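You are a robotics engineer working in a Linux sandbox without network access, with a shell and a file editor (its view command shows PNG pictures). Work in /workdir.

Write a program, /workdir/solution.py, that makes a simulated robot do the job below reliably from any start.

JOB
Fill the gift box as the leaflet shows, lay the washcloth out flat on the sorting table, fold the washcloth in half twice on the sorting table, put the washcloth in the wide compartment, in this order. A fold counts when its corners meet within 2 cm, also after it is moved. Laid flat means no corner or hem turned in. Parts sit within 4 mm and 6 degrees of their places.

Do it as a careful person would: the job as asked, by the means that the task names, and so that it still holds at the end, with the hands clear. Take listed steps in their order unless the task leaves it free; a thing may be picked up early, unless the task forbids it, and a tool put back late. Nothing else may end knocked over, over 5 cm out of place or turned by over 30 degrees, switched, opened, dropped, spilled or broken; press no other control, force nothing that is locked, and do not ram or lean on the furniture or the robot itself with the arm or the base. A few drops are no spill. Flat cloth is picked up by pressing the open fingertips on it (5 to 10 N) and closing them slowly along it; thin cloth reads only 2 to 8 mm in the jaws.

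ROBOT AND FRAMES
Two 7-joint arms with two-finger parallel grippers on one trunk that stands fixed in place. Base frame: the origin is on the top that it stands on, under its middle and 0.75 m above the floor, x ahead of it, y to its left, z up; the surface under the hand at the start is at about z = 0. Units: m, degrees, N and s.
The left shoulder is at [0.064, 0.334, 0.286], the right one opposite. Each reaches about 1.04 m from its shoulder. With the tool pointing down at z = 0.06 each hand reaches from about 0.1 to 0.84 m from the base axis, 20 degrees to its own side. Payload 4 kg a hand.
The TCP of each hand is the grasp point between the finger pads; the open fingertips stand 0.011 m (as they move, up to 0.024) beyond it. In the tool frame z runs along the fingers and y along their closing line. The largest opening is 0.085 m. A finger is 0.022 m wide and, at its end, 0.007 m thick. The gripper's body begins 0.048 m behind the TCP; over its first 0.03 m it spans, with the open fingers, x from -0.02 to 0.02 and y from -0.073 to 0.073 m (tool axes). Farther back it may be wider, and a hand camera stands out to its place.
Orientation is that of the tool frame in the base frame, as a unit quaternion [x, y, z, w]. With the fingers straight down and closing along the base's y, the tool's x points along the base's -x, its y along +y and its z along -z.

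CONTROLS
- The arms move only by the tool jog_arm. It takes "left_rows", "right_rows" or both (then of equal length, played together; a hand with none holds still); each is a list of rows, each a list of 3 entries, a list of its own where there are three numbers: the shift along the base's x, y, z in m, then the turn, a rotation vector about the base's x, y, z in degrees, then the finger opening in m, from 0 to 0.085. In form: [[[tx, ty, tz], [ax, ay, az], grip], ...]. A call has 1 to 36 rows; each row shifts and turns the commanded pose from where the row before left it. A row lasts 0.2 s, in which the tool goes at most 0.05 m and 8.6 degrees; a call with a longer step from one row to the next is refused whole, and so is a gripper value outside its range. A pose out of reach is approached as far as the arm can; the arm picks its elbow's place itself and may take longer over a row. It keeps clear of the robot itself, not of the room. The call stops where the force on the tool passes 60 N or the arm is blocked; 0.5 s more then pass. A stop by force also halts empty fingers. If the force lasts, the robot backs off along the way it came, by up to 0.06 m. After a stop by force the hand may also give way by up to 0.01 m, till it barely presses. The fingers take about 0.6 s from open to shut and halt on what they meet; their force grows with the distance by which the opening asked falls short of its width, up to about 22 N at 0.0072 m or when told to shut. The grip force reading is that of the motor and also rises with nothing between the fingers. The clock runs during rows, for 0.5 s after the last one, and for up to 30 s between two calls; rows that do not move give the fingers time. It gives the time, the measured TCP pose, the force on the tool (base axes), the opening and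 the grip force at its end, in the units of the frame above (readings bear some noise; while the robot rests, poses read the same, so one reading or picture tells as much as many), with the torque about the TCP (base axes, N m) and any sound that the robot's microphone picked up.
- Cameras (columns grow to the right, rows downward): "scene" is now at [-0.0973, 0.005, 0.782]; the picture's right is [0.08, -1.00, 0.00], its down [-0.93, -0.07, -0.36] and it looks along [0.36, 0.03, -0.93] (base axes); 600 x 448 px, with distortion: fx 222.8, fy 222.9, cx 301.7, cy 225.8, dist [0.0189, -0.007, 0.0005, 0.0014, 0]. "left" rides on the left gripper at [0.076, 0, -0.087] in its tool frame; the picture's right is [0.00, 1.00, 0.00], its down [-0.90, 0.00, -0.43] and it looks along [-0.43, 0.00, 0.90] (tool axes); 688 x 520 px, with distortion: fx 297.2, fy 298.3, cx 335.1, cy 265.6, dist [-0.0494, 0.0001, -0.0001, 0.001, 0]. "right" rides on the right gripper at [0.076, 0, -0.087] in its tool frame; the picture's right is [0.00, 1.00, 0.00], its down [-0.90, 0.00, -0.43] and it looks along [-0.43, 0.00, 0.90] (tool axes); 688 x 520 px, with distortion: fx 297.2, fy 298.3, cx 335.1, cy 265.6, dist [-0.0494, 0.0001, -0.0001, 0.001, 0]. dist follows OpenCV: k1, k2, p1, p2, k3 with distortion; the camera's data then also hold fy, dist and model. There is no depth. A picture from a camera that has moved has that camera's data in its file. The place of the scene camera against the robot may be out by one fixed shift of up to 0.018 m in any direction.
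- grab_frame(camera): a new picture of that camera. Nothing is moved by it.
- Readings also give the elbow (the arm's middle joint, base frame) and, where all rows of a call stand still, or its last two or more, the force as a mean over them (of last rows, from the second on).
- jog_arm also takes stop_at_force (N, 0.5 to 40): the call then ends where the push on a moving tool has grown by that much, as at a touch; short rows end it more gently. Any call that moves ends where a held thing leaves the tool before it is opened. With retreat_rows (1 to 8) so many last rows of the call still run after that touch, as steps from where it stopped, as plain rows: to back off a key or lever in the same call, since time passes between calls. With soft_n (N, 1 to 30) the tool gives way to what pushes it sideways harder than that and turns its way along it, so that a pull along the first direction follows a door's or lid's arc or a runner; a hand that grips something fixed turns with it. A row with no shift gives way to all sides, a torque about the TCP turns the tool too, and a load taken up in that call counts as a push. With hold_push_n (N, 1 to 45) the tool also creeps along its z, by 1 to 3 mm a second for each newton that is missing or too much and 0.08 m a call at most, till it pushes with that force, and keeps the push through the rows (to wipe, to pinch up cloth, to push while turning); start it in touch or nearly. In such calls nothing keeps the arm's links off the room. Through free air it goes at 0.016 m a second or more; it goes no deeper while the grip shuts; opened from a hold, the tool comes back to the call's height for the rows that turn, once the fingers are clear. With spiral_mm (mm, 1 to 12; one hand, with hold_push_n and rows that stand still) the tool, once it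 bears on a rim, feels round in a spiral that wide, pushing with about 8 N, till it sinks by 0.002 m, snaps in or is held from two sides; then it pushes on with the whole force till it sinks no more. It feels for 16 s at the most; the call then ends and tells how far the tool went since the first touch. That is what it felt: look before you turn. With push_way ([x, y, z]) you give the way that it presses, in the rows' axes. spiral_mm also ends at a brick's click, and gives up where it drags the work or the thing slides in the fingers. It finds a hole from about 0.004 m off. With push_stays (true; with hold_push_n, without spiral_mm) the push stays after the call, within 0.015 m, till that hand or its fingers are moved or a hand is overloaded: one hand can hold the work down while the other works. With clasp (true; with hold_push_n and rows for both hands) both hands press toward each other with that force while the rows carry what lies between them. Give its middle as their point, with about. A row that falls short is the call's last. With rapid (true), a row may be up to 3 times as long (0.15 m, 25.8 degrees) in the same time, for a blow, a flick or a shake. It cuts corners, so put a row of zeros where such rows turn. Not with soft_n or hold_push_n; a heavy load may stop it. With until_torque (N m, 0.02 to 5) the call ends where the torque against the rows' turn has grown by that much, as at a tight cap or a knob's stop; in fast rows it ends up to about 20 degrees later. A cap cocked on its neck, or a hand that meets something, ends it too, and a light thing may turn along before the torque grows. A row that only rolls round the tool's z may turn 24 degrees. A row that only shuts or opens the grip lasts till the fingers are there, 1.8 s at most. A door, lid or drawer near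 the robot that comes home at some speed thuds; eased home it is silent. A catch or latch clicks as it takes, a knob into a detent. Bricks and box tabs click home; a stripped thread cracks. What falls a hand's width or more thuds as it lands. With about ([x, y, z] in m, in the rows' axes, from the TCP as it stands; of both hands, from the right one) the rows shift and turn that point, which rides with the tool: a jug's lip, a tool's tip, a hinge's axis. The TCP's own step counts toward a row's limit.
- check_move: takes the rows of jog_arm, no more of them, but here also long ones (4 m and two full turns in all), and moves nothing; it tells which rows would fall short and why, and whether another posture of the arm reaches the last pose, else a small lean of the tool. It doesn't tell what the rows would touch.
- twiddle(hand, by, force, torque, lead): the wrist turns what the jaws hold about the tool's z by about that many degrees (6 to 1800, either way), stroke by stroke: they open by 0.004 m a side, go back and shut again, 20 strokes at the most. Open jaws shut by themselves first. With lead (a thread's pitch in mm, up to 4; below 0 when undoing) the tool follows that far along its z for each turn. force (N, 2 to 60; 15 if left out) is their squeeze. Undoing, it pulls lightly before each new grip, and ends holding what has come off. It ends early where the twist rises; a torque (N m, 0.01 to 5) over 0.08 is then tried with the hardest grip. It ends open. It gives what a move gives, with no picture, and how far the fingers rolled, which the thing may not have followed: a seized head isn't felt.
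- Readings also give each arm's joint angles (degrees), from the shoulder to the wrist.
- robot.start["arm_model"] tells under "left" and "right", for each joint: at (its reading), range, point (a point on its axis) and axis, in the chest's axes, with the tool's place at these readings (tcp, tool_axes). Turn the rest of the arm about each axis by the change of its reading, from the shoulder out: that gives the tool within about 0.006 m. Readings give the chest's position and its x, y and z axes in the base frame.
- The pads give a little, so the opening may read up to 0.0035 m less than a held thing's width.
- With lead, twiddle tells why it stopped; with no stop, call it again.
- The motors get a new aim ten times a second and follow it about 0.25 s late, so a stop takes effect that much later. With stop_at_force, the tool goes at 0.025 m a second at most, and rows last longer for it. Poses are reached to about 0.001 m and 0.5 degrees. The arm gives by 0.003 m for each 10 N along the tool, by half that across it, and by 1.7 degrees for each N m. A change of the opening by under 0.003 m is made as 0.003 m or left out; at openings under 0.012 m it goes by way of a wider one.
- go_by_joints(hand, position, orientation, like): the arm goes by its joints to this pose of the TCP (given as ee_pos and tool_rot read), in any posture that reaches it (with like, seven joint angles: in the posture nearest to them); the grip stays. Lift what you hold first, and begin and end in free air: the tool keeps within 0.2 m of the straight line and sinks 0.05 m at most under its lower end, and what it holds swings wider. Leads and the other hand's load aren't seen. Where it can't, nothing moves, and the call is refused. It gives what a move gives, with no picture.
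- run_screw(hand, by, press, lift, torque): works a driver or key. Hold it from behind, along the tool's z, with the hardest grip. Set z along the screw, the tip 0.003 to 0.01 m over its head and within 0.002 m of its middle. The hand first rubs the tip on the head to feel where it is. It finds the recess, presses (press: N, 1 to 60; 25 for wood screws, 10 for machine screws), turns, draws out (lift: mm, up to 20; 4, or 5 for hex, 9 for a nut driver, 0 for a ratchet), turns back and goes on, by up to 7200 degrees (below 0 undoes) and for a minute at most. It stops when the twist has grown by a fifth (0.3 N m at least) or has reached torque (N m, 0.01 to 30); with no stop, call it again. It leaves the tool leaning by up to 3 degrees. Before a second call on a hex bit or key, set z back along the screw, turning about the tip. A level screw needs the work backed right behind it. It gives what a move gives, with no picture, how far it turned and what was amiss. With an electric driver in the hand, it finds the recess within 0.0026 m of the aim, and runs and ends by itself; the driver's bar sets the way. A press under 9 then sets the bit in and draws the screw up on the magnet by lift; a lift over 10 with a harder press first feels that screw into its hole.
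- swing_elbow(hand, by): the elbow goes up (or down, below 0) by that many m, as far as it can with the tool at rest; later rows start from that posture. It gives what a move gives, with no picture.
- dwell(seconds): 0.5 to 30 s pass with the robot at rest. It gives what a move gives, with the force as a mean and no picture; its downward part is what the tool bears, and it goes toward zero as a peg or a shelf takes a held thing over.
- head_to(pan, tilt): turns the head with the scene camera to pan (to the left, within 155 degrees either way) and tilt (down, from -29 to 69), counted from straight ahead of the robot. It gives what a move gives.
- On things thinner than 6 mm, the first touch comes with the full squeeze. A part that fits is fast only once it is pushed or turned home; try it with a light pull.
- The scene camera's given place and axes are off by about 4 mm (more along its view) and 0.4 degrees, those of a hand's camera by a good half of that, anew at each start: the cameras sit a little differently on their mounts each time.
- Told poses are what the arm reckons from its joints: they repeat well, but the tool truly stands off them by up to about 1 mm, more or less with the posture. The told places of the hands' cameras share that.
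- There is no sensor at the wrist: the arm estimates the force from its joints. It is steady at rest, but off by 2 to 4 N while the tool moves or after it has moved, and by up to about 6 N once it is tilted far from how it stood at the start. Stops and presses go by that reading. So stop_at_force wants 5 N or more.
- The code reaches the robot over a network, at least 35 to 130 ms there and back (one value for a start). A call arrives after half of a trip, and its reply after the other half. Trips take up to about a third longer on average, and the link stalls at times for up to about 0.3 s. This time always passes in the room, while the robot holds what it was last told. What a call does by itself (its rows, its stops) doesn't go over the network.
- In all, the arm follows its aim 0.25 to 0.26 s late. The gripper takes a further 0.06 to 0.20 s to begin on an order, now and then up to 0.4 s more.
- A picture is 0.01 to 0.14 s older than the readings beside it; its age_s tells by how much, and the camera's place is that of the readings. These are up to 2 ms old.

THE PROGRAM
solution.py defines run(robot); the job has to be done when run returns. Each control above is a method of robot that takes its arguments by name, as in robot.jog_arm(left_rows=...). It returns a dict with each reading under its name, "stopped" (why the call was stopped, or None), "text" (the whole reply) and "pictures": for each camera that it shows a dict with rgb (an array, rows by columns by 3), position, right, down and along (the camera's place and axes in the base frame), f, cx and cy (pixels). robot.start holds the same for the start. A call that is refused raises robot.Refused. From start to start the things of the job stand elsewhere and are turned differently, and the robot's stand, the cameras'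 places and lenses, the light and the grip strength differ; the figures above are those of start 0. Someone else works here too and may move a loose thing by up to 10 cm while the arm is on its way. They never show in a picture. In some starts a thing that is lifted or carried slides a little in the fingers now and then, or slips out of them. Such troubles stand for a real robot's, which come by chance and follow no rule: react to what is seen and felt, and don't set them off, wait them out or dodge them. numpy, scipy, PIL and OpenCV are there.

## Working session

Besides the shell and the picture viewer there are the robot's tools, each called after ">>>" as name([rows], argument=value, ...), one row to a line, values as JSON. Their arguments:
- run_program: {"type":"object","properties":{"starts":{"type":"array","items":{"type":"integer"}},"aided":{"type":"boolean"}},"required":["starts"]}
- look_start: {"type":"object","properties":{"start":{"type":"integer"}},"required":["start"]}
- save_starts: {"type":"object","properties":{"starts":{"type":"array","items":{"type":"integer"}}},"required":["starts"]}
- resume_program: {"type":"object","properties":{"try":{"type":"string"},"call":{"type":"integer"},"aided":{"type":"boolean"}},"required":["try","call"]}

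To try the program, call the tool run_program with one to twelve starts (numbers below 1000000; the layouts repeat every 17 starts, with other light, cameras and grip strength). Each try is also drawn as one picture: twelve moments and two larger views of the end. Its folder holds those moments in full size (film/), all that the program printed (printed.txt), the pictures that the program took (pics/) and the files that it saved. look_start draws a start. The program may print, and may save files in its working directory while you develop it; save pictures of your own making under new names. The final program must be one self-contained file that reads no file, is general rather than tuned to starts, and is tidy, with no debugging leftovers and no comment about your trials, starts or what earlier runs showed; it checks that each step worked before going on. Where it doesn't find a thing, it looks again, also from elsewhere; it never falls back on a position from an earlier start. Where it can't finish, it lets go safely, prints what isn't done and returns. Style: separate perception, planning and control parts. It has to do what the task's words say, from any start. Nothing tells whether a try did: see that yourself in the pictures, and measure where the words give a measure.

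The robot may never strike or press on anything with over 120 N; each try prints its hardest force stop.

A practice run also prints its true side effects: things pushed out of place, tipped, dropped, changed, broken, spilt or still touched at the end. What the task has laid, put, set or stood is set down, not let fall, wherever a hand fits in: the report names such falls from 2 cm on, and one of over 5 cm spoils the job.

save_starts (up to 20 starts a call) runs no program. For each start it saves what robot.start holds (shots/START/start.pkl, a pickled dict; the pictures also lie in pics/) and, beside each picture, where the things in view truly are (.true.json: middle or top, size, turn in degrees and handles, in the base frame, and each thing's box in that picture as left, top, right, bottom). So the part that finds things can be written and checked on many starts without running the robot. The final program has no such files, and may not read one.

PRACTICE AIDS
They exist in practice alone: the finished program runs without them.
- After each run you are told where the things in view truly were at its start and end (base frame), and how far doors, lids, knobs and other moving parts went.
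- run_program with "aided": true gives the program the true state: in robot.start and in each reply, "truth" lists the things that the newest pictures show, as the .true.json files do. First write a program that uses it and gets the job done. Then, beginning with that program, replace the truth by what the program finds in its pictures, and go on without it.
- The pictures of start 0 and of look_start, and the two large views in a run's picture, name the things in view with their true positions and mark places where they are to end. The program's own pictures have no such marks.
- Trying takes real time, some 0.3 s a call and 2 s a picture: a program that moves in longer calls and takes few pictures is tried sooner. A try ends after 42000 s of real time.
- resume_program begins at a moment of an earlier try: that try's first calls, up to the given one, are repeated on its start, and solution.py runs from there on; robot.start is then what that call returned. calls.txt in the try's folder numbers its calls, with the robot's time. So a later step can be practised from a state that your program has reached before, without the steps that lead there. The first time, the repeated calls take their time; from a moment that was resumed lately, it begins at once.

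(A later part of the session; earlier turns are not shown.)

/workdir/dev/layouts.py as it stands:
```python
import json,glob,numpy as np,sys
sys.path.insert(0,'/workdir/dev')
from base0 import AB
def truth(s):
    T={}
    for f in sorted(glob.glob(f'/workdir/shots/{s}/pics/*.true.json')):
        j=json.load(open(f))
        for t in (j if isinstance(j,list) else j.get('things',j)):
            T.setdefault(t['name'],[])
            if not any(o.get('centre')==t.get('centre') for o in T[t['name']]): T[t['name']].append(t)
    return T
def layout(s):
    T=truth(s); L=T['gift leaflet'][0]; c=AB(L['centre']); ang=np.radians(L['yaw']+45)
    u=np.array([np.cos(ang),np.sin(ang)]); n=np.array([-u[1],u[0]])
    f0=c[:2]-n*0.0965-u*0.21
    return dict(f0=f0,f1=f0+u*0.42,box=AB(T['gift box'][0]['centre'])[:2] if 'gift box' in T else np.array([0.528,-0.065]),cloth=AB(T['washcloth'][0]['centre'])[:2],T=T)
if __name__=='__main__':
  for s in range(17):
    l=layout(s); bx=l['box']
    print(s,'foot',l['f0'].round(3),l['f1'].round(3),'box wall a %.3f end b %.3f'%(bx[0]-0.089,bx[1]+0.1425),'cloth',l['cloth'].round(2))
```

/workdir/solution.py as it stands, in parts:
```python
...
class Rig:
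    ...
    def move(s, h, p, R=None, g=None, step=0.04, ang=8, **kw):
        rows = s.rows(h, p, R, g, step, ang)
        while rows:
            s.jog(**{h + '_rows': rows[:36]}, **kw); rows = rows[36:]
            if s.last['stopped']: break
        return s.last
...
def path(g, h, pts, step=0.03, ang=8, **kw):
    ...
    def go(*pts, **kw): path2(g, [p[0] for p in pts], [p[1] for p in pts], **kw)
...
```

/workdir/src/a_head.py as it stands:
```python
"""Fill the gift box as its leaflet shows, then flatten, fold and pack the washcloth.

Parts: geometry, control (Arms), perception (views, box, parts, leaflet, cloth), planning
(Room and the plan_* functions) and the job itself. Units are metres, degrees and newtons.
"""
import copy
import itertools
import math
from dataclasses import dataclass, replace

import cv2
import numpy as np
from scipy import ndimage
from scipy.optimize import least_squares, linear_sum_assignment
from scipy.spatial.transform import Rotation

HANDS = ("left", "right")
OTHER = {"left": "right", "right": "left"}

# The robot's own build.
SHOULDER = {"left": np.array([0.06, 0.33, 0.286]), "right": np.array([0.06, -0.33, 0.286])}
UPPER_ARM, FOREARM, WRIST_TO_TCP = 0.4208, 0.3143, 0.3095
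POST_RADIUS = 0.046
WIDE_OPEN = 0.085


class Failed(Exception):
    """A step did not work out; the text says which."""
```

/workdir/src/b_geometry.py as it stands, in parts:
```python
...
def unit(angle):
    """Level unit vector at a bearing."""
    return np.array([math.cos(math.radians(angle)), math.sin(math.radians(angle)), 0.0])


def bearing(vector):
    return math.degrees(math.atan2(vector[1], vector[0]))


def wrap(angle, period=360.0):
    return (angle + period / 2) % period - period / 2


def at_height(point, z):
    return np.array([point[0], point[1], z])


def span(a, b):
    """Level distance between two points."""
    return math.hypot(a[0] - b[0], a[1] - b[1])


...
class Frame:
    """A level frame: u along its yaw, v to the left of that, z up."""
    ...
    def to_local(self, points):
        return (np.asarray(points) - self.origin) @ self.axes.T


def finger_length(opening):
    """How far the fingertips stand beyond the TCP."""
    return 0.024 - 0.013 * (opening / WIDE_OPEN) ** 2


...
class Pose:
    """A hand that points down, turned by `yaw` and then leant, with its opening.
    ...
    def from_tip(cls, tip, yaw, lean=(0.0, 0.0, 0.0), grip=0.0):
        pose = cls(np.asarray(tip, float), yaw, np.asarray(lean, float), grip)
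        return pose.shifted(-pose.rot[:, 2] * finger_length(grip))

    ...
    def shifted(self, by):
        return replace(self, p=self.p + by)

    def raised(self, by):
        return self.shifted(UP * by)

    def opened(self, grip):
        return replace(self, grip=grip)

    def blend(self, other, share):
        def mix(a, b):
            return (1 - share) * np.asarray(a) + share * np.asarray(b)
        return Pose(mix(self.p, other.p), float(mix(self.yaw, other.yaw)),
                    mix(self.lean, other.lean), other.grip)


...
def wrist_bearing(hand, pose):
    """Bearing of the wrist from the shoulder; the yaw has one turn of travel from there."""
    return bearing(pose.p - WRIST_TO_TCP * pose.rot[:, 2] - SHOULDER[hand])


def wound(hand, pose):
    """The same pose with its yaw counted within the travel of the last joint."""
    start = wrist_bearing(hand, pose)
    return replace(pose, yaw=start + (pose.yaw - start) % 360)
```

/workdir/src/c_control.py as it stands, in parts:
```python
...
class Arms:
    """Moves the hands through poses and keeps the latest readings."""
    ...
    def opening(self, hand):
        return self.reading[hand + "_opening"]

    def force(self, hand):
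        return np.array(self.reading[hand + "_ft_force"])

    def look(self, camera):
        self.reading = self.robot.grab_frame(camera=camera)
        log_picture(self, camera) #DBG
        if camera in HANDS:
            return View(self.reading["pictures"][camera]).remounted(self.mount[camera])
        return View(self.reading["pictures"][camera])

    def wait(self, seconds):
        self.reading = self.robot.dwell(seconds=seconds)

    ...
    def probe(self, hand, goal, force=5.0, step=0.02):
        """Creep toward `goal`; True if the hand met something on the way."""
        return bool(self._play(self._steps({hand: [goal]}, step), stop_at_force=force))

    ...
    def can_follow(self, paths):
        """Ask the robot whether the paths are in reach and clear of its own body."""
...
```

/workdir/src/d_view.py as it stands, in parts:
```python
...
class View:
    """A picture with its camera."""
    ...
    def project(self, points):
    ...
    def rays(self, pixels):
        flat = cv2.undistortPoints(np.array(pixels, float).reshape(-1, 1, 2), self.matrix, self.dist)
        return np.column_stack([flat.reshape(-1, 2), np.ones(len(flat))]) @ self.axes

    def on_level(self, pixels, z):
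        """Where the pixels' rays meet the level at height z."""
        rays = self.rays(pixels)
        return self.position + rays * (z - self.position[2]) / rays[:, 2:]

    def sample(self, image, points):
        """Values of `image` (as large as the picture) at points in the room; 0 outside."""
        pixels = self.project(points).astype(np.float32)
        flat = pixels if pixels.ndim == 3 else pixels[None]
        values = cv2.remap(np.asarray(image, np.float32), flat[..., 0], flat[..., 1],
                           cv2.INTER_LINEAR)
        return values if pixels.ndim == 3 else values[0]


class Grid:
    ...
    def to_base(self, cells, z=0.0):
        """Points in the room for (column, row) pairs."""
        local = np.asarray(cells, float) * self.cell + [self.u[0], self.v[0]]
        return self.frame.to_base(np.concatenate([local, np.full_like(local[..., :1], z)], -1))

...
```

View /workdir/tmp/m.png

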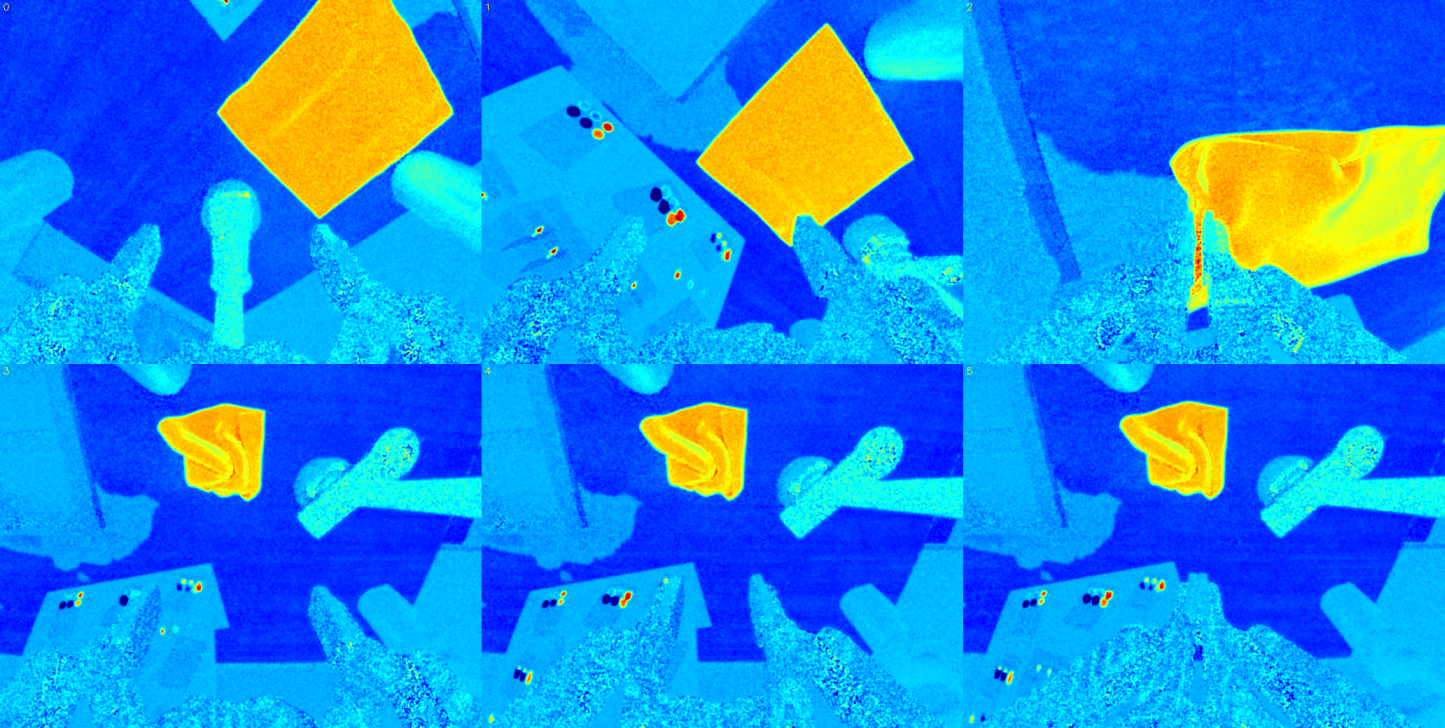

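```bash
cd /workdir/src; python3 - <<'E'
s=open('d_view.py').read()
s=s.replace('''    def sample(self, image, points):''','''    @cached_property
    def log_rgb(self):
        return np.log(cv2.GaussianBlur(self.rgb.astype(np.float32), (0, 0), 0.7) + 4)

    @cached_property
    def magenta(self):
        """Red and blue against green: little changed by shadow or by warm or cold light."""
        return self.log_rgb @ np.float32([1, -2, 1])

    @cached_property
    def past_fingers(self):
        """The part of a hand camera's picture that open fingers leave free."""
        rows, columns = np.indices(self.rgb.shape[:2])
        x = (columns - self.matrix[0, 2]) / self.matrix[0, 0]
        y = (rows - self.matrix[1, 2]) / self.matrix[1, 1]
        return (y < 0.11) | ((abs(x) < 0.3) & (y < 0.58))

    def sample(self, image, points):''')
open('d_view.py','w').write(s)
s=open('a_head.py').read()
s=s.replace('from dataclasses import dataclass, replace\n','from dataclasses import dataclass, replace\nfrom functools import cached_property\n')
s=s.replace('''WIDE_OPEN = 0.085
''','''WIDE_OPEN = 0.085
CAMERA_OFFSET, CAMERA_HEIGHT = 0.076, 0.087

# The things of the job.
BOX_HALF = np.array([0.089, 0.1425])
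BOX_FLOOR, BOX_RIM, BOX_WALL = 0.010, 0.056, 0.004
LEAFLET_HALF_WIDTH, LEAFLET_DEPTH, LEAFLET_RIDGE, LEAFLET_HEIGHT = 0.21, 0.193, 0.157, 0.265
CLOTH_SIDE = 0.264
''')
open('a_head.py','w').write(s)
E
cat > h_cloth_seen.py <<'E'
# ======================================================================================
# Perception: the washcloth
# ======================================================================================

PINK = 0.26


@dataclass
class Corner:
    """A convex corner of the cloth's outline."""
    point: np.ndarray
    inward: float
    angle: float
    blunt: float
    index: int

    @property
    def flaw(self):
        """0 for a crisp right angle, 1 and more for what is unlike the corner of a hem."""
        return max(abs(self.angle - 88) / 20, self.blunt / 0.006)


class Outline:
    """The cloth's rim on the table: evenly spaced points, anticlockwise."""

    SPACING = 0.002

    def __init__(self, points, seen):
        lengths = np.r_[0, np.cumsum(np.linalg.norm(np.diff(points, axis=0), axis=1))]
        along = np.arange(0, lengths[-1], self.SPACING)
        self.points = np.column_stack([np.interp(along, lengths, points[:, k]) for k in range(3)])
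        self.seen = np.interp(along, lengths, seen.astype(float)) > 0.99
        moments = cv2.moments(self.points[:, :2].astype(np.float32) * 1000)
        self.area = moments["m00"] / 1e6
        self.centre = np.array([moments["m10"], moments["m01"], 0]) / moments["m00"] / 1000

    @property
    def whole(self):
        return self.seen.mean() > 0.97

    def stretch(self, index, start, end):
        """Indices of the points from `start` to `end` metres along the rim from `index`."""
        steps = np.arange(round(start / self.SPACING), round(end / self.SPACING) + 1)
        return (index + steps) % len(self.points)

    def line(self, index, start, end):
        """Middle and direction of the rim over a stretch."""
        points = self.points[self.stretch(index, start, end)]
        way = np.linalg.svd(points - points.mean(0))[2][0]
        return points.mean(0), way * np.sign(way @ (points[-1] - points[0]))

    @cached_property
    def corners(self):
        reach = round(0.016 / self.SPACING)
        back = self.points - np.roll(self.points, reach, 0)
        ahead = np.roll(self.points, -reach, 0) - self.points
        turn = np.degrees(np.arctan2(np.cross(back, ahead)[:, 2], (back * ahead).sum(1)))
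        peaks = (turn > 35) & (turn == ndimage.maximum_filter1d(turn, 2 * reach + 1, mode="wrap"))
        found = []
        for index in np.flatnonzero(peaks):
            if not self.seen[self.stretch(index, -0.012, 0.012)].all():
                continue
            (a, into), (b, out) = self.line(index, -0.03, -0.005), self.line(index, 0.005, 0.03)
            angle = 180 - wrap(bearing(out) - bearing(into)) % 360
            if not 15 < angle < 150:
                continue
            apex = a + into * np.cross(b - a, out)[2] / np.cross(into, out)[2]
            inward = out - into
            near = self.points[self.stretch(index, -0.012, 0.012)]
            blunt = max(0.0, ((near - apex) @ unit(bearing(inward))).min())
            point = apex + unit(bearing(inward)) * max(0.0, blunt - 0.0015)
            found.append(Corner(point, bearing(inward), angle, blunt, int(index)))
        return found

    def corner_near(self, point, within):
        near = [corner for corner in self.corners if span(corner.point, point) < within]
        return min(near, key=lambda corner: span(corner.point, point), default=None)

    def rectangle(self):
        """Frame and sides of the tightest rectangle around the rim."""
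        centre, sides, yaw = cv2.minAreaRect(self.points[:, :2].astype(np.float32) * 1000)
        return Frame(at_height(centre, 0) / 1000, yaw), np.array(sides) / 1000


def find_cloth(view, room, z=0.004, on_hand=True):
    """Outline of the largest pink patch on the table outside the box, or None."""
    bright = cv2.blur(view.rgb.max(2), (3, 3)) > 0.22 * np.median(view.rgb)
    free = view.past_fingers if on_hand else np.ones_like(bright)
    pink = (view.magenta > PINK) & (view.log_rgb[..., 0] > view.log_rgb[..., 2] - 0.05)
    mask = cv2.morphologyEx((pink & bright & free).astype(np.uint8), cv2.MORPH_OPEN, np.ones((2, 2)))
    mask = np.roll(mask, (-1, -1), (0, 1)) | mask & pink
    open_view = cv2.erode((free & bright).astype(np.uint8), np.ones((7, 7)), borderValue=0)
    best = None
    for contour in cv2.findContours(mask, cv2.RETR_EXTERNAL, cv2.CHAIN_APPROX_NONE)[0]:
        pixels = contour[::-1 if cv2.contourArea(contour, True) > 0 else 1, 0]
        if cv2.contourArea(contour) < 150 or (view.rays(pixels)[:, 2] > -0.2).any():
            continue
        smooth = ndimage.gaussian_filter1d(pixels.astype(float), 1.0, axis=0, mode="wrap")
        outline = Outline(view.on_level(smooth, z), open_view[pixels[:, 1], pixels[:, 0]] > 0)
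        if (outline.area > 0.0012 and not room.over_box(outline.centre)
                and (best is None or outline.area > best.area)):
            best = outline
    return best


def flat_corners(outline):
    """The four corners, anticlockwise, if the outline is that of the whole cloth lying flat."""
    corners = sorted((corner for corner in outline.corners if corner.flaw < 1.3),
                     key=lambda corner: -span(corner.point, outline.centre))[:4]
    corners.sort(key=lambda corner: corner.index)
    if len(corners) < 4 or outline.area < 0.93 * CLOTH_SIDE ** 2:
        return None
    sides = [span(a.point, b.point) for a, b in zip(corners, corners[1:] + corners[:1])]
    return corners if min(sides) > CLOTH_SIDE - 0.018 else None


def hem_ends(outline, held):
    """Corners one hem's length from the held corner of a trailed cloth, the likeliest first."""
    found = []
    for corner in outline.corners:
        length = np.linalg.norm(corner.point - held)
        askew = abs(abs(wrap(bearing(held - corner.point) - corner.inward)) - 45)
        doubt = max(corner.flaw, abs(length - (CLOTH_SIDE - 0.018)) / 0.016, askew / 20)
        print("   side", ab(corner.point), "len %.3f ang %.0f blunt %.4f askew %.0f doubt %.2f" % (length, corner.angle, corner.blunt, askew, doubt), true_gap(corner.point)) #DBG
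        if doubt < 1:
            found.append((doubt, corner))
    return [corner for _, corner in sorted(found, key=lambda pair: pair[0])]


E
cat > j_room.py <<'E'
# ======================================================================================
# Planning: room and reach
# ======================================================================================

def hand_hull(opening):
    """Points on the outside of the gripper, its camera and the wrist, in the tool frame."""
    tip, half = finger_length(opening), opening / 2
    edge = np.array([[0.011, half + 0.007, tip], [0.011, half + 0.012, tip - 0.036],
                     [0.02, half + 0.029, tip - 0.041], [0.02, 0.063 + half / 4, -0.055],
                     [0.02, 0.063 + half / 4, -0.065], [0.03, 0.045, -0.085]])
    finger = np.concatenate([np.linspace(a, b, 5) for a, b in zip(edge, edge[1:])])
    fingers = [finger * [x, y, 1] for x in (-1, 0, 1) for y in (-1, 1)]
    blocks = [list(itertools.product(*sides)) for sides in (
        ((0.064, 0.098), (-0.016, 0.016), (-0.113, -0.08)),
        ((-0.056, -0.028), (-0.02, 0.02), (-0.117, -0.08)),
        ((0.078,), (-0.046, 0, 0.046), (-0.166, -0.14)))]
    wrist = [unit(angle) * POST_RADIUS + UP * z for angle in range(0, 360, 45)
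             for z in np.arange(-0.31, -0.09, 0.035)]
    return np.concatenate(fingers + blocks + [wrist])


def block_distance(points, low, high):
    beyond = np.maximum(np.subtract(low, points), np.subtract(points, high))
    return np.linalg.norm(np.maximum(beyond, 0), axis=-1) + np.minimum(beyond.max(-1), 0)


def post_distance(points, foot, radius, height):
    aside = np.linalg.norm(points[..., :2] - np.asarray(foot)[:2], axis=-1) - radius
    return np.maximum(aside, points[..., 2] - height)


class Room:
    """What the hands and the cloth have to keep clear of."""

    def __init__(self):
        self.leaflet = None
        self.box = None

    def over_box(self, point):
        return self.box is not None and (abs(self.box.to_local(point)[:2]) < BOX_HALF).all()

    @staticmethod
    def to_robot(points):
        mast = np.minimum(post_distance(points, (0, 0), POST_RADIUS, 0.06),
                          block_distance(points, (-0.1, -0.028, 0.05), (0.066, 0.028, 0.1)))
        pole = block_distance(points, (-0.12, -0.025, 0.1), (0.015, 0.025, 0.6))
        return np.minimum.reduce([mast, pole] + [
            post_distance(points, SHOULDER[hand], POST_RADIUS, 0.33) for hand in HANDS])

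    def to_leaflet(self, points):
        u, v, z = np.moveaxis(self.leaflet.to_local(points), -1, 0)
        front = (z * LEAFLET_RIDGE - v * LEAFLET_HEIGHT) / math.hypot(LEAFLET_RIDGE, LEAFLET_HEIGHT)
        faces = np.maximum.reduce([front, v - LEAFLET_DEPTH, z - LEAFLET_HEIGHT])
        side = abs(u) - LEAFLET_HALF_WIDTH
        return np.where((side > 0) & (faces > 0), np.hypot(side, faces), np.maximum(side, faces))

    def to_box(self, points):
        local = self.box.to_local(points)
        return np.minimum(
            block_distance(local, (*-BOX_HALF, -1), (*BOX_HALF, BOX_RIM)),
            block_distance(local, (*(-BOX_HALF - 0.012), -1), (*(BOX_HALF + 0.012), 0.02)))

    def distance(self, points):
        points = np.asarray(points)
        return np.minimum.reduce([self.to_robot(points), self.to_leaflet(points),
                                  self.to_box(points)])

    def clearance(self, *poses):
        return self.distance(np.concatenate(
            [pose.p + hand_hull(pose.grip) @ pose.rot.T for pose in poses])).min()


def in_reach(hand, pose):
    """Whether the arm, elbow up, can take the pose with the yaw as it is counted."""
    way = pose.rot[:, 2]
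    arm = pose.p - WRIST_TO_TCP * way - SHOULDER[hand]
    length = np.linalg.norm(arm)
    if not 0.252 < length < UPPER_ARM + FOREARM - 0.008:
        return False
    along = arm / length
    across = UP - along * along[2]
    part = (length ** 2 + UPPER_ARM ** 2 - FOREARM ** 2) / (2 * length)
    elbow = along * part + across / np.linalg.norm(across) * math.sqrt(UPPER_ARM ** 2 - part ** 2)
    bend = math.degrees(math.acos(np.clip((arm - elbow) @ way / FOREARM, -1, 1)))
    return bend < 114 and 10 < pose.yaw - wrist_bearing(hand, pose) < 350


def leans(most, step=5):
    """Level lean vectors up to `most` degrees, the smallest first."""
    return [np.zeros(3)] + [unit(way) * size for size in range(step, most + 1, step)
                            for way in range(0, 360, 30)]


def plan_pose(room, hand, tip, yaw, lean=(0, 0, 0), grips=(0.0,), margin=0.008, most=40):
    """The pose nearest to the wanted lean that has its fingertips at `tip`, or None."""
    for extra in leans(most):
        poses = [Pose.from_tip(tip, yaw, extra + lean, grip) for grip in grips]
        if in_reach(hand, poses[0]) and room.clearance(*poses) > margin:
            return poses[0]
    return None


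def plan_view(room, hand, target, height, yaws):
    """An open hand whose camera is `height` above `target`, with it in the free part of the picture."""
    for extra in leans(30):
        for yaw in yaws:
            pose = Pose(np.zeros(3), yaw, extra, WIDE_OPEN)
            camera = pose.rot @ [CAMERA_OFFSET, 0, -CAMERA_HEIGHT]
            sight = pose.rot @ [-0.14, 0, 1]
            pose = wound(hand, pose.shifted(target - camera - sight * height))
            if in_reach(hand, pose) and room.clearance(pose) > 0.025:
                return pose
    raise Failed("no place to look from")


def plan_route(room, start, goal, lowest=0.09):
    """Poses that lead from `start` to `goal` over whatever stands between."""
    def clear(a, b):
        return room.clearance(*(a.blend(b, share) for share in np.linspace(0, 1, 13)))

    need = min(0.025, room.clearance(start) - 0.003, room.clearance(goal) - 0.003)
    for height in np.arange(lowest, 0.4, 0.04):
        up = start.raised(max(0.0, height - start.p[2]))
        over = goal.raised(max(0.0, height - goal.p[2]))
        if clear(up, over) > need:
            break
    return [up] * (up.p[2] > start.p[2]) + [over] * (over.p[2] > goal.p[2]) + [goal]


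E
cat > k_cloth_plan.py <<'E'
# ======================================================================================
# Planning: the washcloth
# ======================================================================================

# The cloth is worked on between the camera mast and the post of the right arm.
LANE = at_height(SHOULDER["right"] / 2, 0)
PARKED = {"left": Pose(np.array([0.2, 0.22, 0.36]), 120.0, np.zeros(3), WIDE_OPEN),
          "right": Pose(np.array([0.42, -0.5, 0.3]), 150.0, np.zeros(3), WIDE_OPEN)}
INSET = 0.017


@dataclass
class Pinch:
    """One finger pins the cloth inside its rim and the other sweeps the rim against it."""
    point: np.ndarray
    inward: float
    yaw: float
    lean: np.ndarray
    depth: float = 0.024
    opening: float = 0.035

    def pose(self, opening, z=0.0):
        pose = Pose.from_tip(at_height(self.point + unit(self.inward) * self.depth, z),
                             self.yaw, self.lean, opening)
        across = pose.rot[:, 1] * np.sign(pose.rot[:, 1] @ unit(self.inward))
        return pose.shifted(-across * opening / 2)


def plan_pinch(room, hand, point, inward, suits=None, lean=4.0, swings=(0, 15, -15), **size):
    """The best pinch of the rim at `point` that is clear and that `suits` what follows."""
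    options = sorted(itertools.product(swings, (0, -4, 8), (0, 6, -6, 12, -12, 18, -18)),
                     key=lambda o: abs(o[0]) / 3 + abs(o[1]) + abs(o[2]))
    for swing, more, aside in options:
        way = inward + swing
        for side in (90, -90):
            pinch = Pinch(point, way, way + side,
                          unit(way) * (lean + more) + unit(way + 90) * aside, **size)
            pinch.yaw = wound(hand, pinch.pose(0.0)).yaw
            poses = [pinch.pose(pinch.opening, 0.003), pinch.pose(0.0, 0.003)]
            if (all(in_reach(hand, pose) for pose in poses + [poses[0].raised(0.07)])
                    and room.clearance(*poses) > 0.004 and (suits is None or suits(pinch))):
                return pinch
    return None


def plan_lane(room):
    """The longest free strip of table through the lane: its near end, far end and bearing."""
    best = None
    for way in range(-24, 13, 3):
        along = np.arange(0.1, 0.31, 0.005)
        free = room.distance(LANE + along[:, None] * unit(way) + UP * 0.01) > 0.055
        length = along[np.argmin(np.r_[free[:-1], False])]
        if best is None or length - 0.0005 * abs(way + 6) > best[0]:
            best = length - 0.0005 * abs(way + 6), LANE + unit(way) * length, way
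    _, far, way = best
    return far - unit(way) * 0.35, far, way


def plan_trail(room, hand, lane, yaw):
    """Poses that hang the held cloth over one end of the lane and trail it to the other."""
    near, far, way = lane
    start, end = (far, near) if hand == "left" else (near, far)
    way = bearing(end - start)
    marks = [(0.0, 0.385), (0.01, 0.35), (0.12, 0.25), (0.24, 0.14), (0.345, 0.035)]
    poses, lean = [], np.zeros(3)
    for along, z in marks:
        pose = plan_pose(room, hand, start + unit(way) * along + UP * z, yaw, lean * 0.7)
        if pose is None:
            raise Failed("no room to trail the cloth")
        poses.append(pose)
        lean = pose.lean
    return poses


def plan_spread(room):
    """Where the flat cloth has most room. The frame's v points from the robot to the leaflet."""
    side = np.linspace(-1, 1, 11)
    rim = np.concatenate([np.column_stack(pair) for one in (np.ones(11), -np.ones(11))
                          for pair in ((side, one), (one, side))]) * CLOTH_SIDE / 2
    rim = np.column_stack([rim, np.full(len(rim), 0.003)])
    u, v = np.meshgrid(np.arange(-0.08, 0.081, 0.008), np.arange(-0.03, 0.031, 0.002))
    shifts = np.column_stack([u.ravel(), v.ravel(), np.zeros(u.size)])
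    best = None
    for turn in range(-12, 13, 3):
        post = Frame(at_height(SHOULDER["right"], 0), room.leaflet.yaw + turn)
        centres = post.to_base(shifts + [-0.05, POST_RADIUS + CLOTH_SIDE / 2 + 0.02, 0])
        points = centres[:, None] + rim @ post.axes
        far_corners = room.to_leaflet(points[:, [0, 10]]).min(1) - 0.008
        mast = np.linalg.norm(points[..., :2], axis=-1).min(1) - POST_RADIUS
        tight = np.minimum(room.distance(points).min(1), far_corners)
        score = (np.minimum(tight, 0.02) + 0.15 * np.minimum(mast, 0.05)
                 + 0.1 * np.minimum(room.to_box(points).min(1), 0.04) - 0.0001 * abs(turn))
        if best is None or score.max() > best[0]:
            best = score.max(), Frame(centres[score.argmax()], post.yaw)
    return best[1]


SIDE = {"left": -1, "right": 1}


def square_yaw(hand, pinch_yaw, inward, hem, wanted_hem):
    """Yaw at which a hem that leaves the jaws toward `hem` runs flat toward `wanted_hem`."""
    ridge_end = inward + math.copysign(90, wrap(hem - inward))
    return pinch_yaw + wrap(wanted_hem - hem) + wrap(hem - ridge_end)


def plan_set_down(room, hand, tip, square, turn, lean):
    """Pose that sets a held corner down, turned from the `square` yaw by as much of `turn` as fits."""
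    for most in (15, 40):
        for share in (1.0, 0.6, 1.4, 1.8, 0.2):
            pose = plan_pose(room, hand, tip, square + turn * share, lean, (0.0, 0.018), 0.003, most)
            if pose is not None:
                return pose
    raise Failed("no room to set the cloth down")


def plan_lay(room, spread, squares, width):
    """Paths on which both hands hang the cloth by one hem and lay it down on `spread`."""
    hanging = CLOTH_SIDE - 0.011
    paths = {}
    for hand in HANDS:
        def tip(along, z):
            return spread.at(SIDE[hand] * width / 2, along - CLOTH_SIDE / 2, z)
        back = unit(spread.yaw - 90)
        end = plan_set_down(room, hand, tip(hanging - 0.004, 0.007), squares[hand],
                            -45 * SIDE[hand], back * 5)
        paths[hand] = [
            Pose.from_tip(tip(0.1, 0.3), squares[hand], back * 25),
            Pose.from_tip(tip(0.004, hanging + 0.022), squares[hand], back * 35),
            Pose.from_tip(tip(0.007, hanging + 0.007), squares[hand], back * 35),
            Pose.from_tip(tip(0.09, hanging - 0.075), squares[hand], back * 30),
            Pose.from_tip(tip(0.184, hanging - 0.17), (2 * squares[hand] + end.yaw) / 3,
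                          back * 15 + end.lean / 2),
            end]
    return paths


E
cat > p_cloth_job.py <<'E'
# ======================================================================================
# The job: the washcloth
# ======================================================================================

class Worker:
    """What the steps of the job share: the arms, the room and the ways between places."""

    def __init__(self, arms, room):
        self.arms, self.room = arms, room

    def travel(self, hand, goal, step=0.045):
        self.arms.go(hand, *plan_route(self.room, self.arms.pose(hand), goal), step=step)

    def park(self, hand):
        if span(self.arms.pose(hand).p, PARKED[hand].p) > 0.02:
            self.travel(hand, PARKED[hand])

    def look_from(self, hand, pose):
        self.travel(hand, pose)
        return self.arms.look(hand)


class ClothWork(Worker):

    HELD = 0.0013

    def holds(self, hand):
        return self.arms.grip[hand] == 0 and self.arms.opening(hand) > self.HELD

    def check_held(self, *hands):
        if not all(self.holds(hand) for hand in hands):
            raise Failed("the cloth slipped out of the fingers")

    def survey(self, hand, target, height=0.38, yaws=(45, 225, 135, 90, 180, 270)):
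        """The cloth's whole outline, looked for at `target` first and then elsewhere."""
        for attempt in range(4):
            pose = plan_view(self.room, hand, at_height(target, 0), height, yaws)
            outline = find_cloth(self.look_from(hand, pose), self.room)
            log_outline(self.arms, hand, outline) #DBG
            if outline is not None and (outline.whole or attempt > 1):
                return outline
            if outline is None:
                outline = find_cloth(self.arms.look("scene"), self.room, on_hand=False)
            if outline is not None:
                target = outline.centre
            height, yaws = height + 0.03, yaws[1:] + yaws[:1]
        raise Failed("the washcloth is not in sight")

    def pinch(self, hand, pinch, corner=True):
        """Take the rim; a last look from close above corrects the aim at a corner."""
        arms = self.arms
        above = pinch.pose(pinch.opening, 0.075)
        outline = find_cloth(self.look_from(hand, above), self.room)
        log_outline(self.arms, hand, outline) #DBG
        if outline is None or min(span(p, pinch.point) for p in outline.points) > 0.02:
            raise Failed("the cloth is no longer where it was seen")
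        seen = outline.corner_near(pinch.point, 0.015) if corner else None
        if seen is not None:
            pinch = replace(pinch, point=seen.point)
        arms.go(hand, pinch.pose(pinch.opening, 0.03))
        if not arms.probe(hand, pinch.pose(pinch.opening, -0.008)):
            raise Failed("the fingers did not meet the table")
        z = arms.pose(hand).p[2] - pinch.pose(pinch.opening).p[2]
        arms.go(hand, *(pinch.pose(opening, z) for opening in np.linspace(pinch.opening, 0, 6)[1:]))
        print("  pinched", hand, "z %.4f" % z, "op", arms.opening(hand), "lean", np.round(pinch.lean), true_gap(arms.pose(hand).tip)) #DBG
        self.check_held(hand)
        return pinch

    def let_go(self, *hands):
        """Lower whatever is held until it nearly lies, open and lift the hands off."""
        for hand in hands:
            self.arms.go(hand, self.arms.pose(hand).opened(0.025))
        for hand in hands:
            pose = self.arms.pose(hand)
            self.arms.go(hand, pose.raised(max(0.0, 0.1 - pose.p[2])))

    def trail_yaw(self, hand, pinch):
        """The yaw with which the cloth trails from the side of the finger that pinned it."""
        way = self.lane[2] + (0 if hand == "left" else 180)
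        return pinch.yaw + wrap(way - pinch.inward)

    def first_pinch(self, outline, tried):
        """A pinch for the left hand at the most corner-like place of a crumpled cloth."""
        def promise(corner):
            return (min(corner.flaw, 2.5) - 15 * span(corner.point, outline.centre)
                    + 3 * sum(span(corner.point, point) < 0.02 for point in tried))

        places = [(corner.point, corner.inward) for corner in sorted(outline.corners, key=promise)]
        for index in range(0, len(outline.points), 15):
            middle, way = outline.line(index, -0.015, 0.015)
            places.append((middle, bearing(way) + 90))
        for point, inward in places:
            pinch = plan_pinch(self.room, "left", point, inward, lean=8.0)
            if pinch and self.arms.can_follow({"left": [pinch.pose(pinch.opening, 0.1),
                                                        pinch.pose(pinch.opening)]}):
                tried.append(point)
                return pinch
        raise Failed("the cloth lies where no hand gets at it")

    def trail(self, hand, pinch):
        """Let the cloth hang from the hand, then draw it out along the lane."""
        self.park(OTHER[hand])
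        way = self.lane[2] + (0 if hand == "left" else 180)
        yaw = way + (90 if hand == "left" else 90)
        poses = plan_trail(self.room, hand, self.lane, yaw)
        start = self.arms.pose(hand)
        lift = start.blend(poses[0], 0.4)
        self.arms.go(hand, start.raised(0.04), lift.raised(0.3 - lift.p[2]), poses[0], step=0.035)
        self.check_held(hand)
        self.arms.wait(0.6)
        self.arms.go(hand, *poses[1:], step=0.028)
        self.check_held(hand)
        return way

    def take_hem(self, outline, tried):
        """End with the two ends of one hem in the hands; returns their square yaws and the width."""
        arms, hand = self.arms, "left"
        pinch = self.pinch(hand, self.first_pinch(outline, tried))
        for _ in range(7):
            way = self.trail(hand, pinch)
            held, other = arms.pose(hand), OTHER[hand]
            yaws = [way + 90, way - 90]
            pose = plan_view(self.room, other, at_height(held.tip + unit(way) * 0.27, 0), 0.27, yaws)
            outline = find_cloth(self.look_from(other, pose), self.room)
            log_outline(self.arms, other, outline) #DBG
            if outline is None or not outline.corners:
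                raise Failed("the trailed cloth is not in sight")
            end = max(outline.corners, key=lambda corner: span(corner.point, held.tip))
            length = np.linalg.norm(end.point - held.tip)
            print(" trail", hand, "length %.3f" % length, "held", true_gap(held.tip), "end", true_gap(end.point)) #DBG
            for corner in hem_ends(outline, held.tip) * (length > 1.22 * CLOTH_SIDE):
                hem = bearing(corner.point - held.tip)
                wanted = self.spread.yaw + (0 if hand == "left" else 180)

                def square(pinch):
                    return square_yaw(other, pinch.yaw, pinch.inward, hem + 180, wanted + 180)

                pinch = plan_pinch(self.room, other, corner.point, corner.inward,
                                   lambda pinch: turnable(other, square(pinch), self.spread))
                if pinch and arms.can_follow({other: [pinch.pose(pinch.opening, 0.075),
                                                      pinch.pose(pinch.opening)]}):
                    self.pinch(other, pinch)
                    squares = {other: square(pinch),
                               hand: square_yaw(hand, held.yaw, way, hem, wanted)}
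                    return squares, np.linalg.norm(arms.pose(other).tip - held.tip)
            pinch = plan_pinch(self.room, other, end.point, end.inward,
                               lambda pinch: abs(wrap(pinch.yaw - way + 90)) < 90)
            if pinch is None:
                raise Failed("the end of the trailed cloth is out of reach")
            pinch = self.pinch(other, pinch)
            self.let_go(hand)
            hand = other
        raise Failed("no hem came free")

    def lay_flat(self, squares, width):
        arms = self.arms
        width = float(np.clip(width + 0.004, CLOTH_SIDE - 0.04, CLOTH_SIDE - 0.026))
        paths = plan_lay(self.room, self.spread, squares, width)
        starts = {hand: arms.pose(hand) for hand in HANDS}
        print(" lay", "width %.3f" % width, {h: (round(starts[h].yaw), round(squares[h])) for h in HANDS}) #DBG
        lifted = {}
        for hand in HANDS:
            half_way = starts[hand].blend(paths[hand][0], 0.3)
            lifted[hand] = [half_way.raised(0.16 - half_way.p[2])] + paths[hand][:2]
        arms.move(lifted, step=0.03)
        self.check_held(*HANDS)
        arms.wait(0.5)
        arms.move({hand: paths[hand][2:] for hand in HANDS}, step=0.022)
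        self.check_held(*HANDS)
        arms.move({hand: [paths[hand][-1].opened(0.018), paths[hand][-1].opened(0.018),
                          paths[hand][-1].opened(0.018).raised(0.07)] for hand in HANDS})

    def flatten(self):
        self.lane, self.spread = plan_lane(self.room), plan_spread(self.room)
        print("lane", ab(self.lane[0]), ab(self.lane[1]), "spread", ab(self.spread.origin), self.spread.yaw + 45) #DBG
        target, tried = LANE + unit(0) * 0.1, []
        for _ in range(8):
            self.park("right")
            outline = self.survey("left", target)
            corners = flat_corners(outline)
            print("survey area %.2f" % (outline.area / CLOTH_SIDE ** 2), "flat", corners is not None, true_cloth()) #DBG
            if corners:
                return corners
            try:
                self.lay_flat(*self.take_hem(outline, tried))
                target = self.spread.origin
            except Failed as trouble:
                print("Flattening starts over:", trouble)
                self.let_go(*HANDS)
        raise Failed("the washcloth did not come to lie flat")


def turnable(hand, square, spread):
    """Whether the last joint has travel enough for laying the cloth from this square yaw."""
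    ahead = bearing(spread.at(SIDE[hand] * 0.115, 0.1) - SHOULDER[hand])
    return all(15 < yaw - ahead < 345 for yaw in (square, square - 45 * SIDE[hand]))


E
cat > y_debug.py <<'E'
import pickle, os
DBG = dict(n=0, truth={}, verbose=False)
S2 = math.sqrt(.5)
def ab(p): return np.round([S2 * (p[0] - p[1]), S2 * (p[0] + p[1]), p[2]], 3).tolist()
def P(a, b, z=0.0): return np.array([S2 * (a + b), S2 * (b - a), z])
def note_truth(reading):
    seen = {}
    for t in reading.get('truth') or []: seen.setdefault(t['name'], []).append(t)
    DBG['truth'].update(seen)
def log_picture(arms, camera):
    DBG['n'] += 1; note_truth(arms.reading)
    p = dict(arms.reading['pictures'][camera]); rgb = p.pop('rgb')
    cv2.imwrite('v%03d.png' % DBG['n'], rgb[:, :, ::-1])
    pickle.dump(dict(p, truth=arms.reading.get('truth'), camera=camera, mount=arms.mount.get(camera), t=arms.reading['t']), open('v%03d.pkl' % DBG['n'], 'wb'))
def log_jog(arms, steps, trouble):
    if DBG['verbose'] or (trouble and 'force on' not in trouble and 'grown' not in trouble):
        for h in steps:
            q = arms.pose(h)
            print('   jog', h, 't', arms.reading['t'], ab(q.p), 'goal', ab(steps[h][-1].p), 'yaw %.0f/%.0f' % (q.yaw, steps[h][-1].yaw), 'F', arms.force(h), 'op', arms.opening(h), (trouble or '')[:110])
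        if trouble and 'short' in trouble: print('    ', [l[:250] for l in arms.reading['text'].split('\n') if 'reach' in l])
def true_corners():
    t = DBG['truth'].get('washcloth')
    return np.array(t[0]['own_corners']) if t else None
def true_gap(p):
    C = true_corners()
    if C is None: return ''
    d = np.linalg.norm((C - p)[:, :2], axis=1); return 'c%d:%.0fmm' % (d.argmin(), d.min() * 1000)
def true_cloth():
    t = DBG['truth'].get('washcloth')
    return ('open %.2f top %.3f' % (t[0]['lies_open'], t[0]['top_z']), [ab(c) for c in t[0]['own_corners']]) if t else ''
def log_outline(arms, hand, outline):
    v = View(arms.reading['pictures'][hand]); im = cv2.convertScaleAbs(v.rgb[:, :, ::-1].copy(), alpha=1.3)
    if outline is not None:
        for c in outline.corners:
            q = tuple(v.project(c.point).astype(int).tolist()); cv2.circle(im, q, 6, (0, 255, 255), 1); cv2.putText(im, '%.0f' % c.angle, (q[0] + 6, q[1]), 0, 0.45, (0, 255, 255), 1)
    if true_corners() is not None:
        for c in true_corners(): cv2.circle(im, tuple(v.project(c).astype(int).tolist()), 2, (0, 255, 0), -1)
    cv2.imwrite('o%03d.jpg' % DBG['n'], im)
def true_room(robot):
    room = Room(); note_truth(robot.start); T = DBG['truth']
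    if 'gift box' not in T: T['gift box'] = [dict(centre=[0.327, -0.419, 0], yaw=-45)]
    L = T['gift leaflet'][0]; room.leaflet = Frame(at_height(L['centre'], 0) - unit(L['yaw'] + 90) * 0.0965, L['yaw'])
    B = T['gift box'][0]; room.box = Frame(at_height(B['centre'], 0), B['yaw'])
    return room


E
cat > /workdir/dev/build.py <<'E'
"""build.py [final | runfile]: join src/*.py into solution.py"""
import sys,glob,re
mode=sys.argv[1] if len(sys.argv)>1 else 'dev'
out=''
for f in sorted(glob.glob('/workdir/src/*.py')):
    n=f.split('/')[-1]
    if n.startswith('y_') and mode=='final': continue
    if n.startswith('z_') and mode not in('final','dev'): continue
    out+=open(f).read()
if mode=='final': out=''.join(l for l in out.splitlines(True) if '#DBG' not in l)
elif mode=='-': out+=sys.stdin.read()
elif mode!='dev': out+=open(mode).read()
open(sys.argv[2] if len(sys.argv)>2 else '/workdir/solution.py','w').write(out.rstrip('\n')+'\n')
compile(out,'solution.py','exec')
E
cat > /workdir/dev/run_flat.py <<'E'
def run(robot):
    arms = Arms(robot); room = true_room(robot); w = ClothWork(arms, room)
    try:
        w.park('left')
        w.flatten()
    except Failed as e:
        print('FAILED', e)
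E
cd /workdir; python3 dev/build.py dev/run_flat.py; cat > tmp/t1.py <<'E'
import sys,time; sys.path[:0]=['/workdir','/workdir/dev']
from solution import *
from layouts import truth
def room_of(s):
    T=truth(s); DBG['truth']=T
    class R: start={}
    return true_room(R)
if __name__=='__main__':
  for s in range(17):
    room=room_of(s); t=time.time(); lane=plan_lane(room); sp=plan_spread(room); t1=time.time()-t
    msg=''
    try:
        for h,y in (('left',lane[2]+90),('right',lane[2]+270)): ps=plan_trail(room,h,lane,y); msg+=' %s'%[int(np.linalg.norm(p.lean)) for p in ps]
        pa=plan_lay(room,sp,dict(left=sp.yaw+180,right=sp.yaw+180),0.235); msg+=str([(round(pa[h][-1].yaw-sp.yaw),int(np.linalg.norm(pa[h][-1].lean)),[int(in_reach(h,p)) for p in pa[h]].count(0)) for h in HANDS])
    except Failed as e: msg+=str(e)
    print(s,ab(lane[0])[:2],ab(lane[1])[:2],ab(sp.origin)[:2],sp.yaw+45,'%.1fs'%t1,msg)
  room=room_of(1)
  for f in ['runs/021_start1/f3','runs/021_start1/f4']:
    p=pickle.load(open(f+'.pkl','rb')); note_truth(p); o=find_cloth(View(p),room); print(o.area/CLOTH_SIDE**2,o.whole,[(ab(c.point),round(c.angle),round(c.inward+45),round(c.blunt,4),true_gap(c.point)) for c in o.corners], flat_corners(o) is not None)
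E
python3 tmp/t1.py
```

```text
0 [0.099, -0.127] [0.371, 0.093] [0.236, -0.012] 7.0 0.2s  [5, 3, 2, 1, 1] [0, 0, 0, 0, 0][(225, 5, 0), (135, 5, 0)]
1 [0.103, -0.124] [0.375, 0.096] [0.236, 0.009] -3.0 0.1s  [5, 3, 2, 1, 1] [0, 0, 0, 0, 0][(225, 5, 0), (135, 5, 0)]
2 [0.083, -0.131] [0.377, 0.06] [0.235, 0.006] -15.0 0.2s  [5, 3, 2, 1, 1] [0, 0, 0, 0, 0][(225, 2, 0), (135, 5, 0)]
3 [0.09, -0.139] [0.35, 0.095] [0.217, 0.013] -9.0 0.2s  [0, 0, 0, 0, 0] [0, 0, 0, 0, 0][(225, 5, 0), (135, 5, 0)]
4 [0.071, -0.156] [0.331, 0.079] [0.225, 0.011] -14.0 0.1s  [0, 0, 0, 0, 0] [0, 0, 0, 0, 0][(225, 2, 0), (135, 5, 0)]
5 [0.103, -0.124] [0.375, 0.096] [0.228, -0.007] 14.0 0.1s  [5, 3, 2, 1, 1] [0, 0, 0, 0, 0][(225, 4, 0), (135, 5, 0)]
6 [0.095, -0.13] [0.367, 0.09] [0.237, -0.009] 4.0 0.1s  [5, 3, 2, 1, 1] [0, 0, 0, 0, 0][(225, 1, 0), (135, 5, 0)]
7 [0.103, -0.124] [0.375, 0.096] [0.235, 0.003] 9.0 0.1s  [5, 3, 2, 1, 1] [0, 0, 0, 0, 0][(225, 5, 0), (135, 5, 0)]
8 [0.103, -0.124] [0.375, 0.096] [0.232, -0.011] 8.0 0.1s  [5, 3, 2, 1, 1] [0, 0, 0, 0, 0][(225, 1, 0), (135, 5, 0)]
9 [0.089, -0.131] [0.373, 0.075] [0.247, -0.004] -4.0 0.1s  [5, 3, 2, 1, 1] [0, 0, 0, 0, 0][(225, 5, 0), (135, 5, 0)]
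10 [0.099, -0.127] [0.371, 0.093] [0.24, 0.019] -13.0 0.2s  [5, 3, 2, 1, 1] [0, 0, 0, 0, 0][(225, 5, 0), (135, 5, 0)]
11 [0.103, -0.124] [0.375, 0.096] [0.244, 0.001] 4.0 0.1s  [5, 3, 2, 1, 1] [0, 0, 0, 0, 0][(225, 5, 0), (135, 5, 0)]
12 [0.091, -0.133] [0.363, 0.087] [0.237, 0.006] -8.0 0.1s  [5, 3, 2, 1, 1] [0, 0, 0, 0, 0][(225, 5, 0), (135, 5, 0)]
13 [0.103, -0.124] [0.375, 0.096] [0.238, -0.004] 6.0 0.2s  [5, 3, 2, 1, 1] [0, 0, 0, 0, 0][(225, 5, 0), (135, 5, 0)]
14 [0.091, -0.133] [0.363, 0.087] [0.24, 0.012] -11.0 0.2s  [5, 3, 2, 1, 1] [0, 0, 0, 0, 0][(225, 4, 0), (135, 4, 0)]
15 [0.103, -0.124] [0.375, 0.096] [0.234, 0.007] 0.0 0.2s  [5, 3, 2, 1, 1] [0, 0, 0, 0, 0][(225, 5, 0), (135, 5, 0)]
16 [0.095, -0.13] [0.367, 0.09] [0.24, 0.017] -13.0 0.1s  [5, 3, 2, 1, 1] [0, 0, 0, 0, 0][(225, 5, 0), (135, 5, 0)]
1.013923489344191 False [([0.101, 0.128, 0.004], 103, -46, np.float64(0.0009), 'c3:1mm'), ([0.373, -0.134, 0.004], 89, 139, np.float64(0.0029), 'c1:9mm')] False
0.9312541433326293 False [([0.354, 0.132, 0.004], 96, -132, np.float64(0.0022), 'c0:3mm'), ([0.097, -0.141, 0.004], 85, 44, np.float64(0.0017), 'c2:5mm'), ([0.366, -0.134, 0.004], 94, 136, np.float64(0.0015), 'c1:6mm')] False
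```

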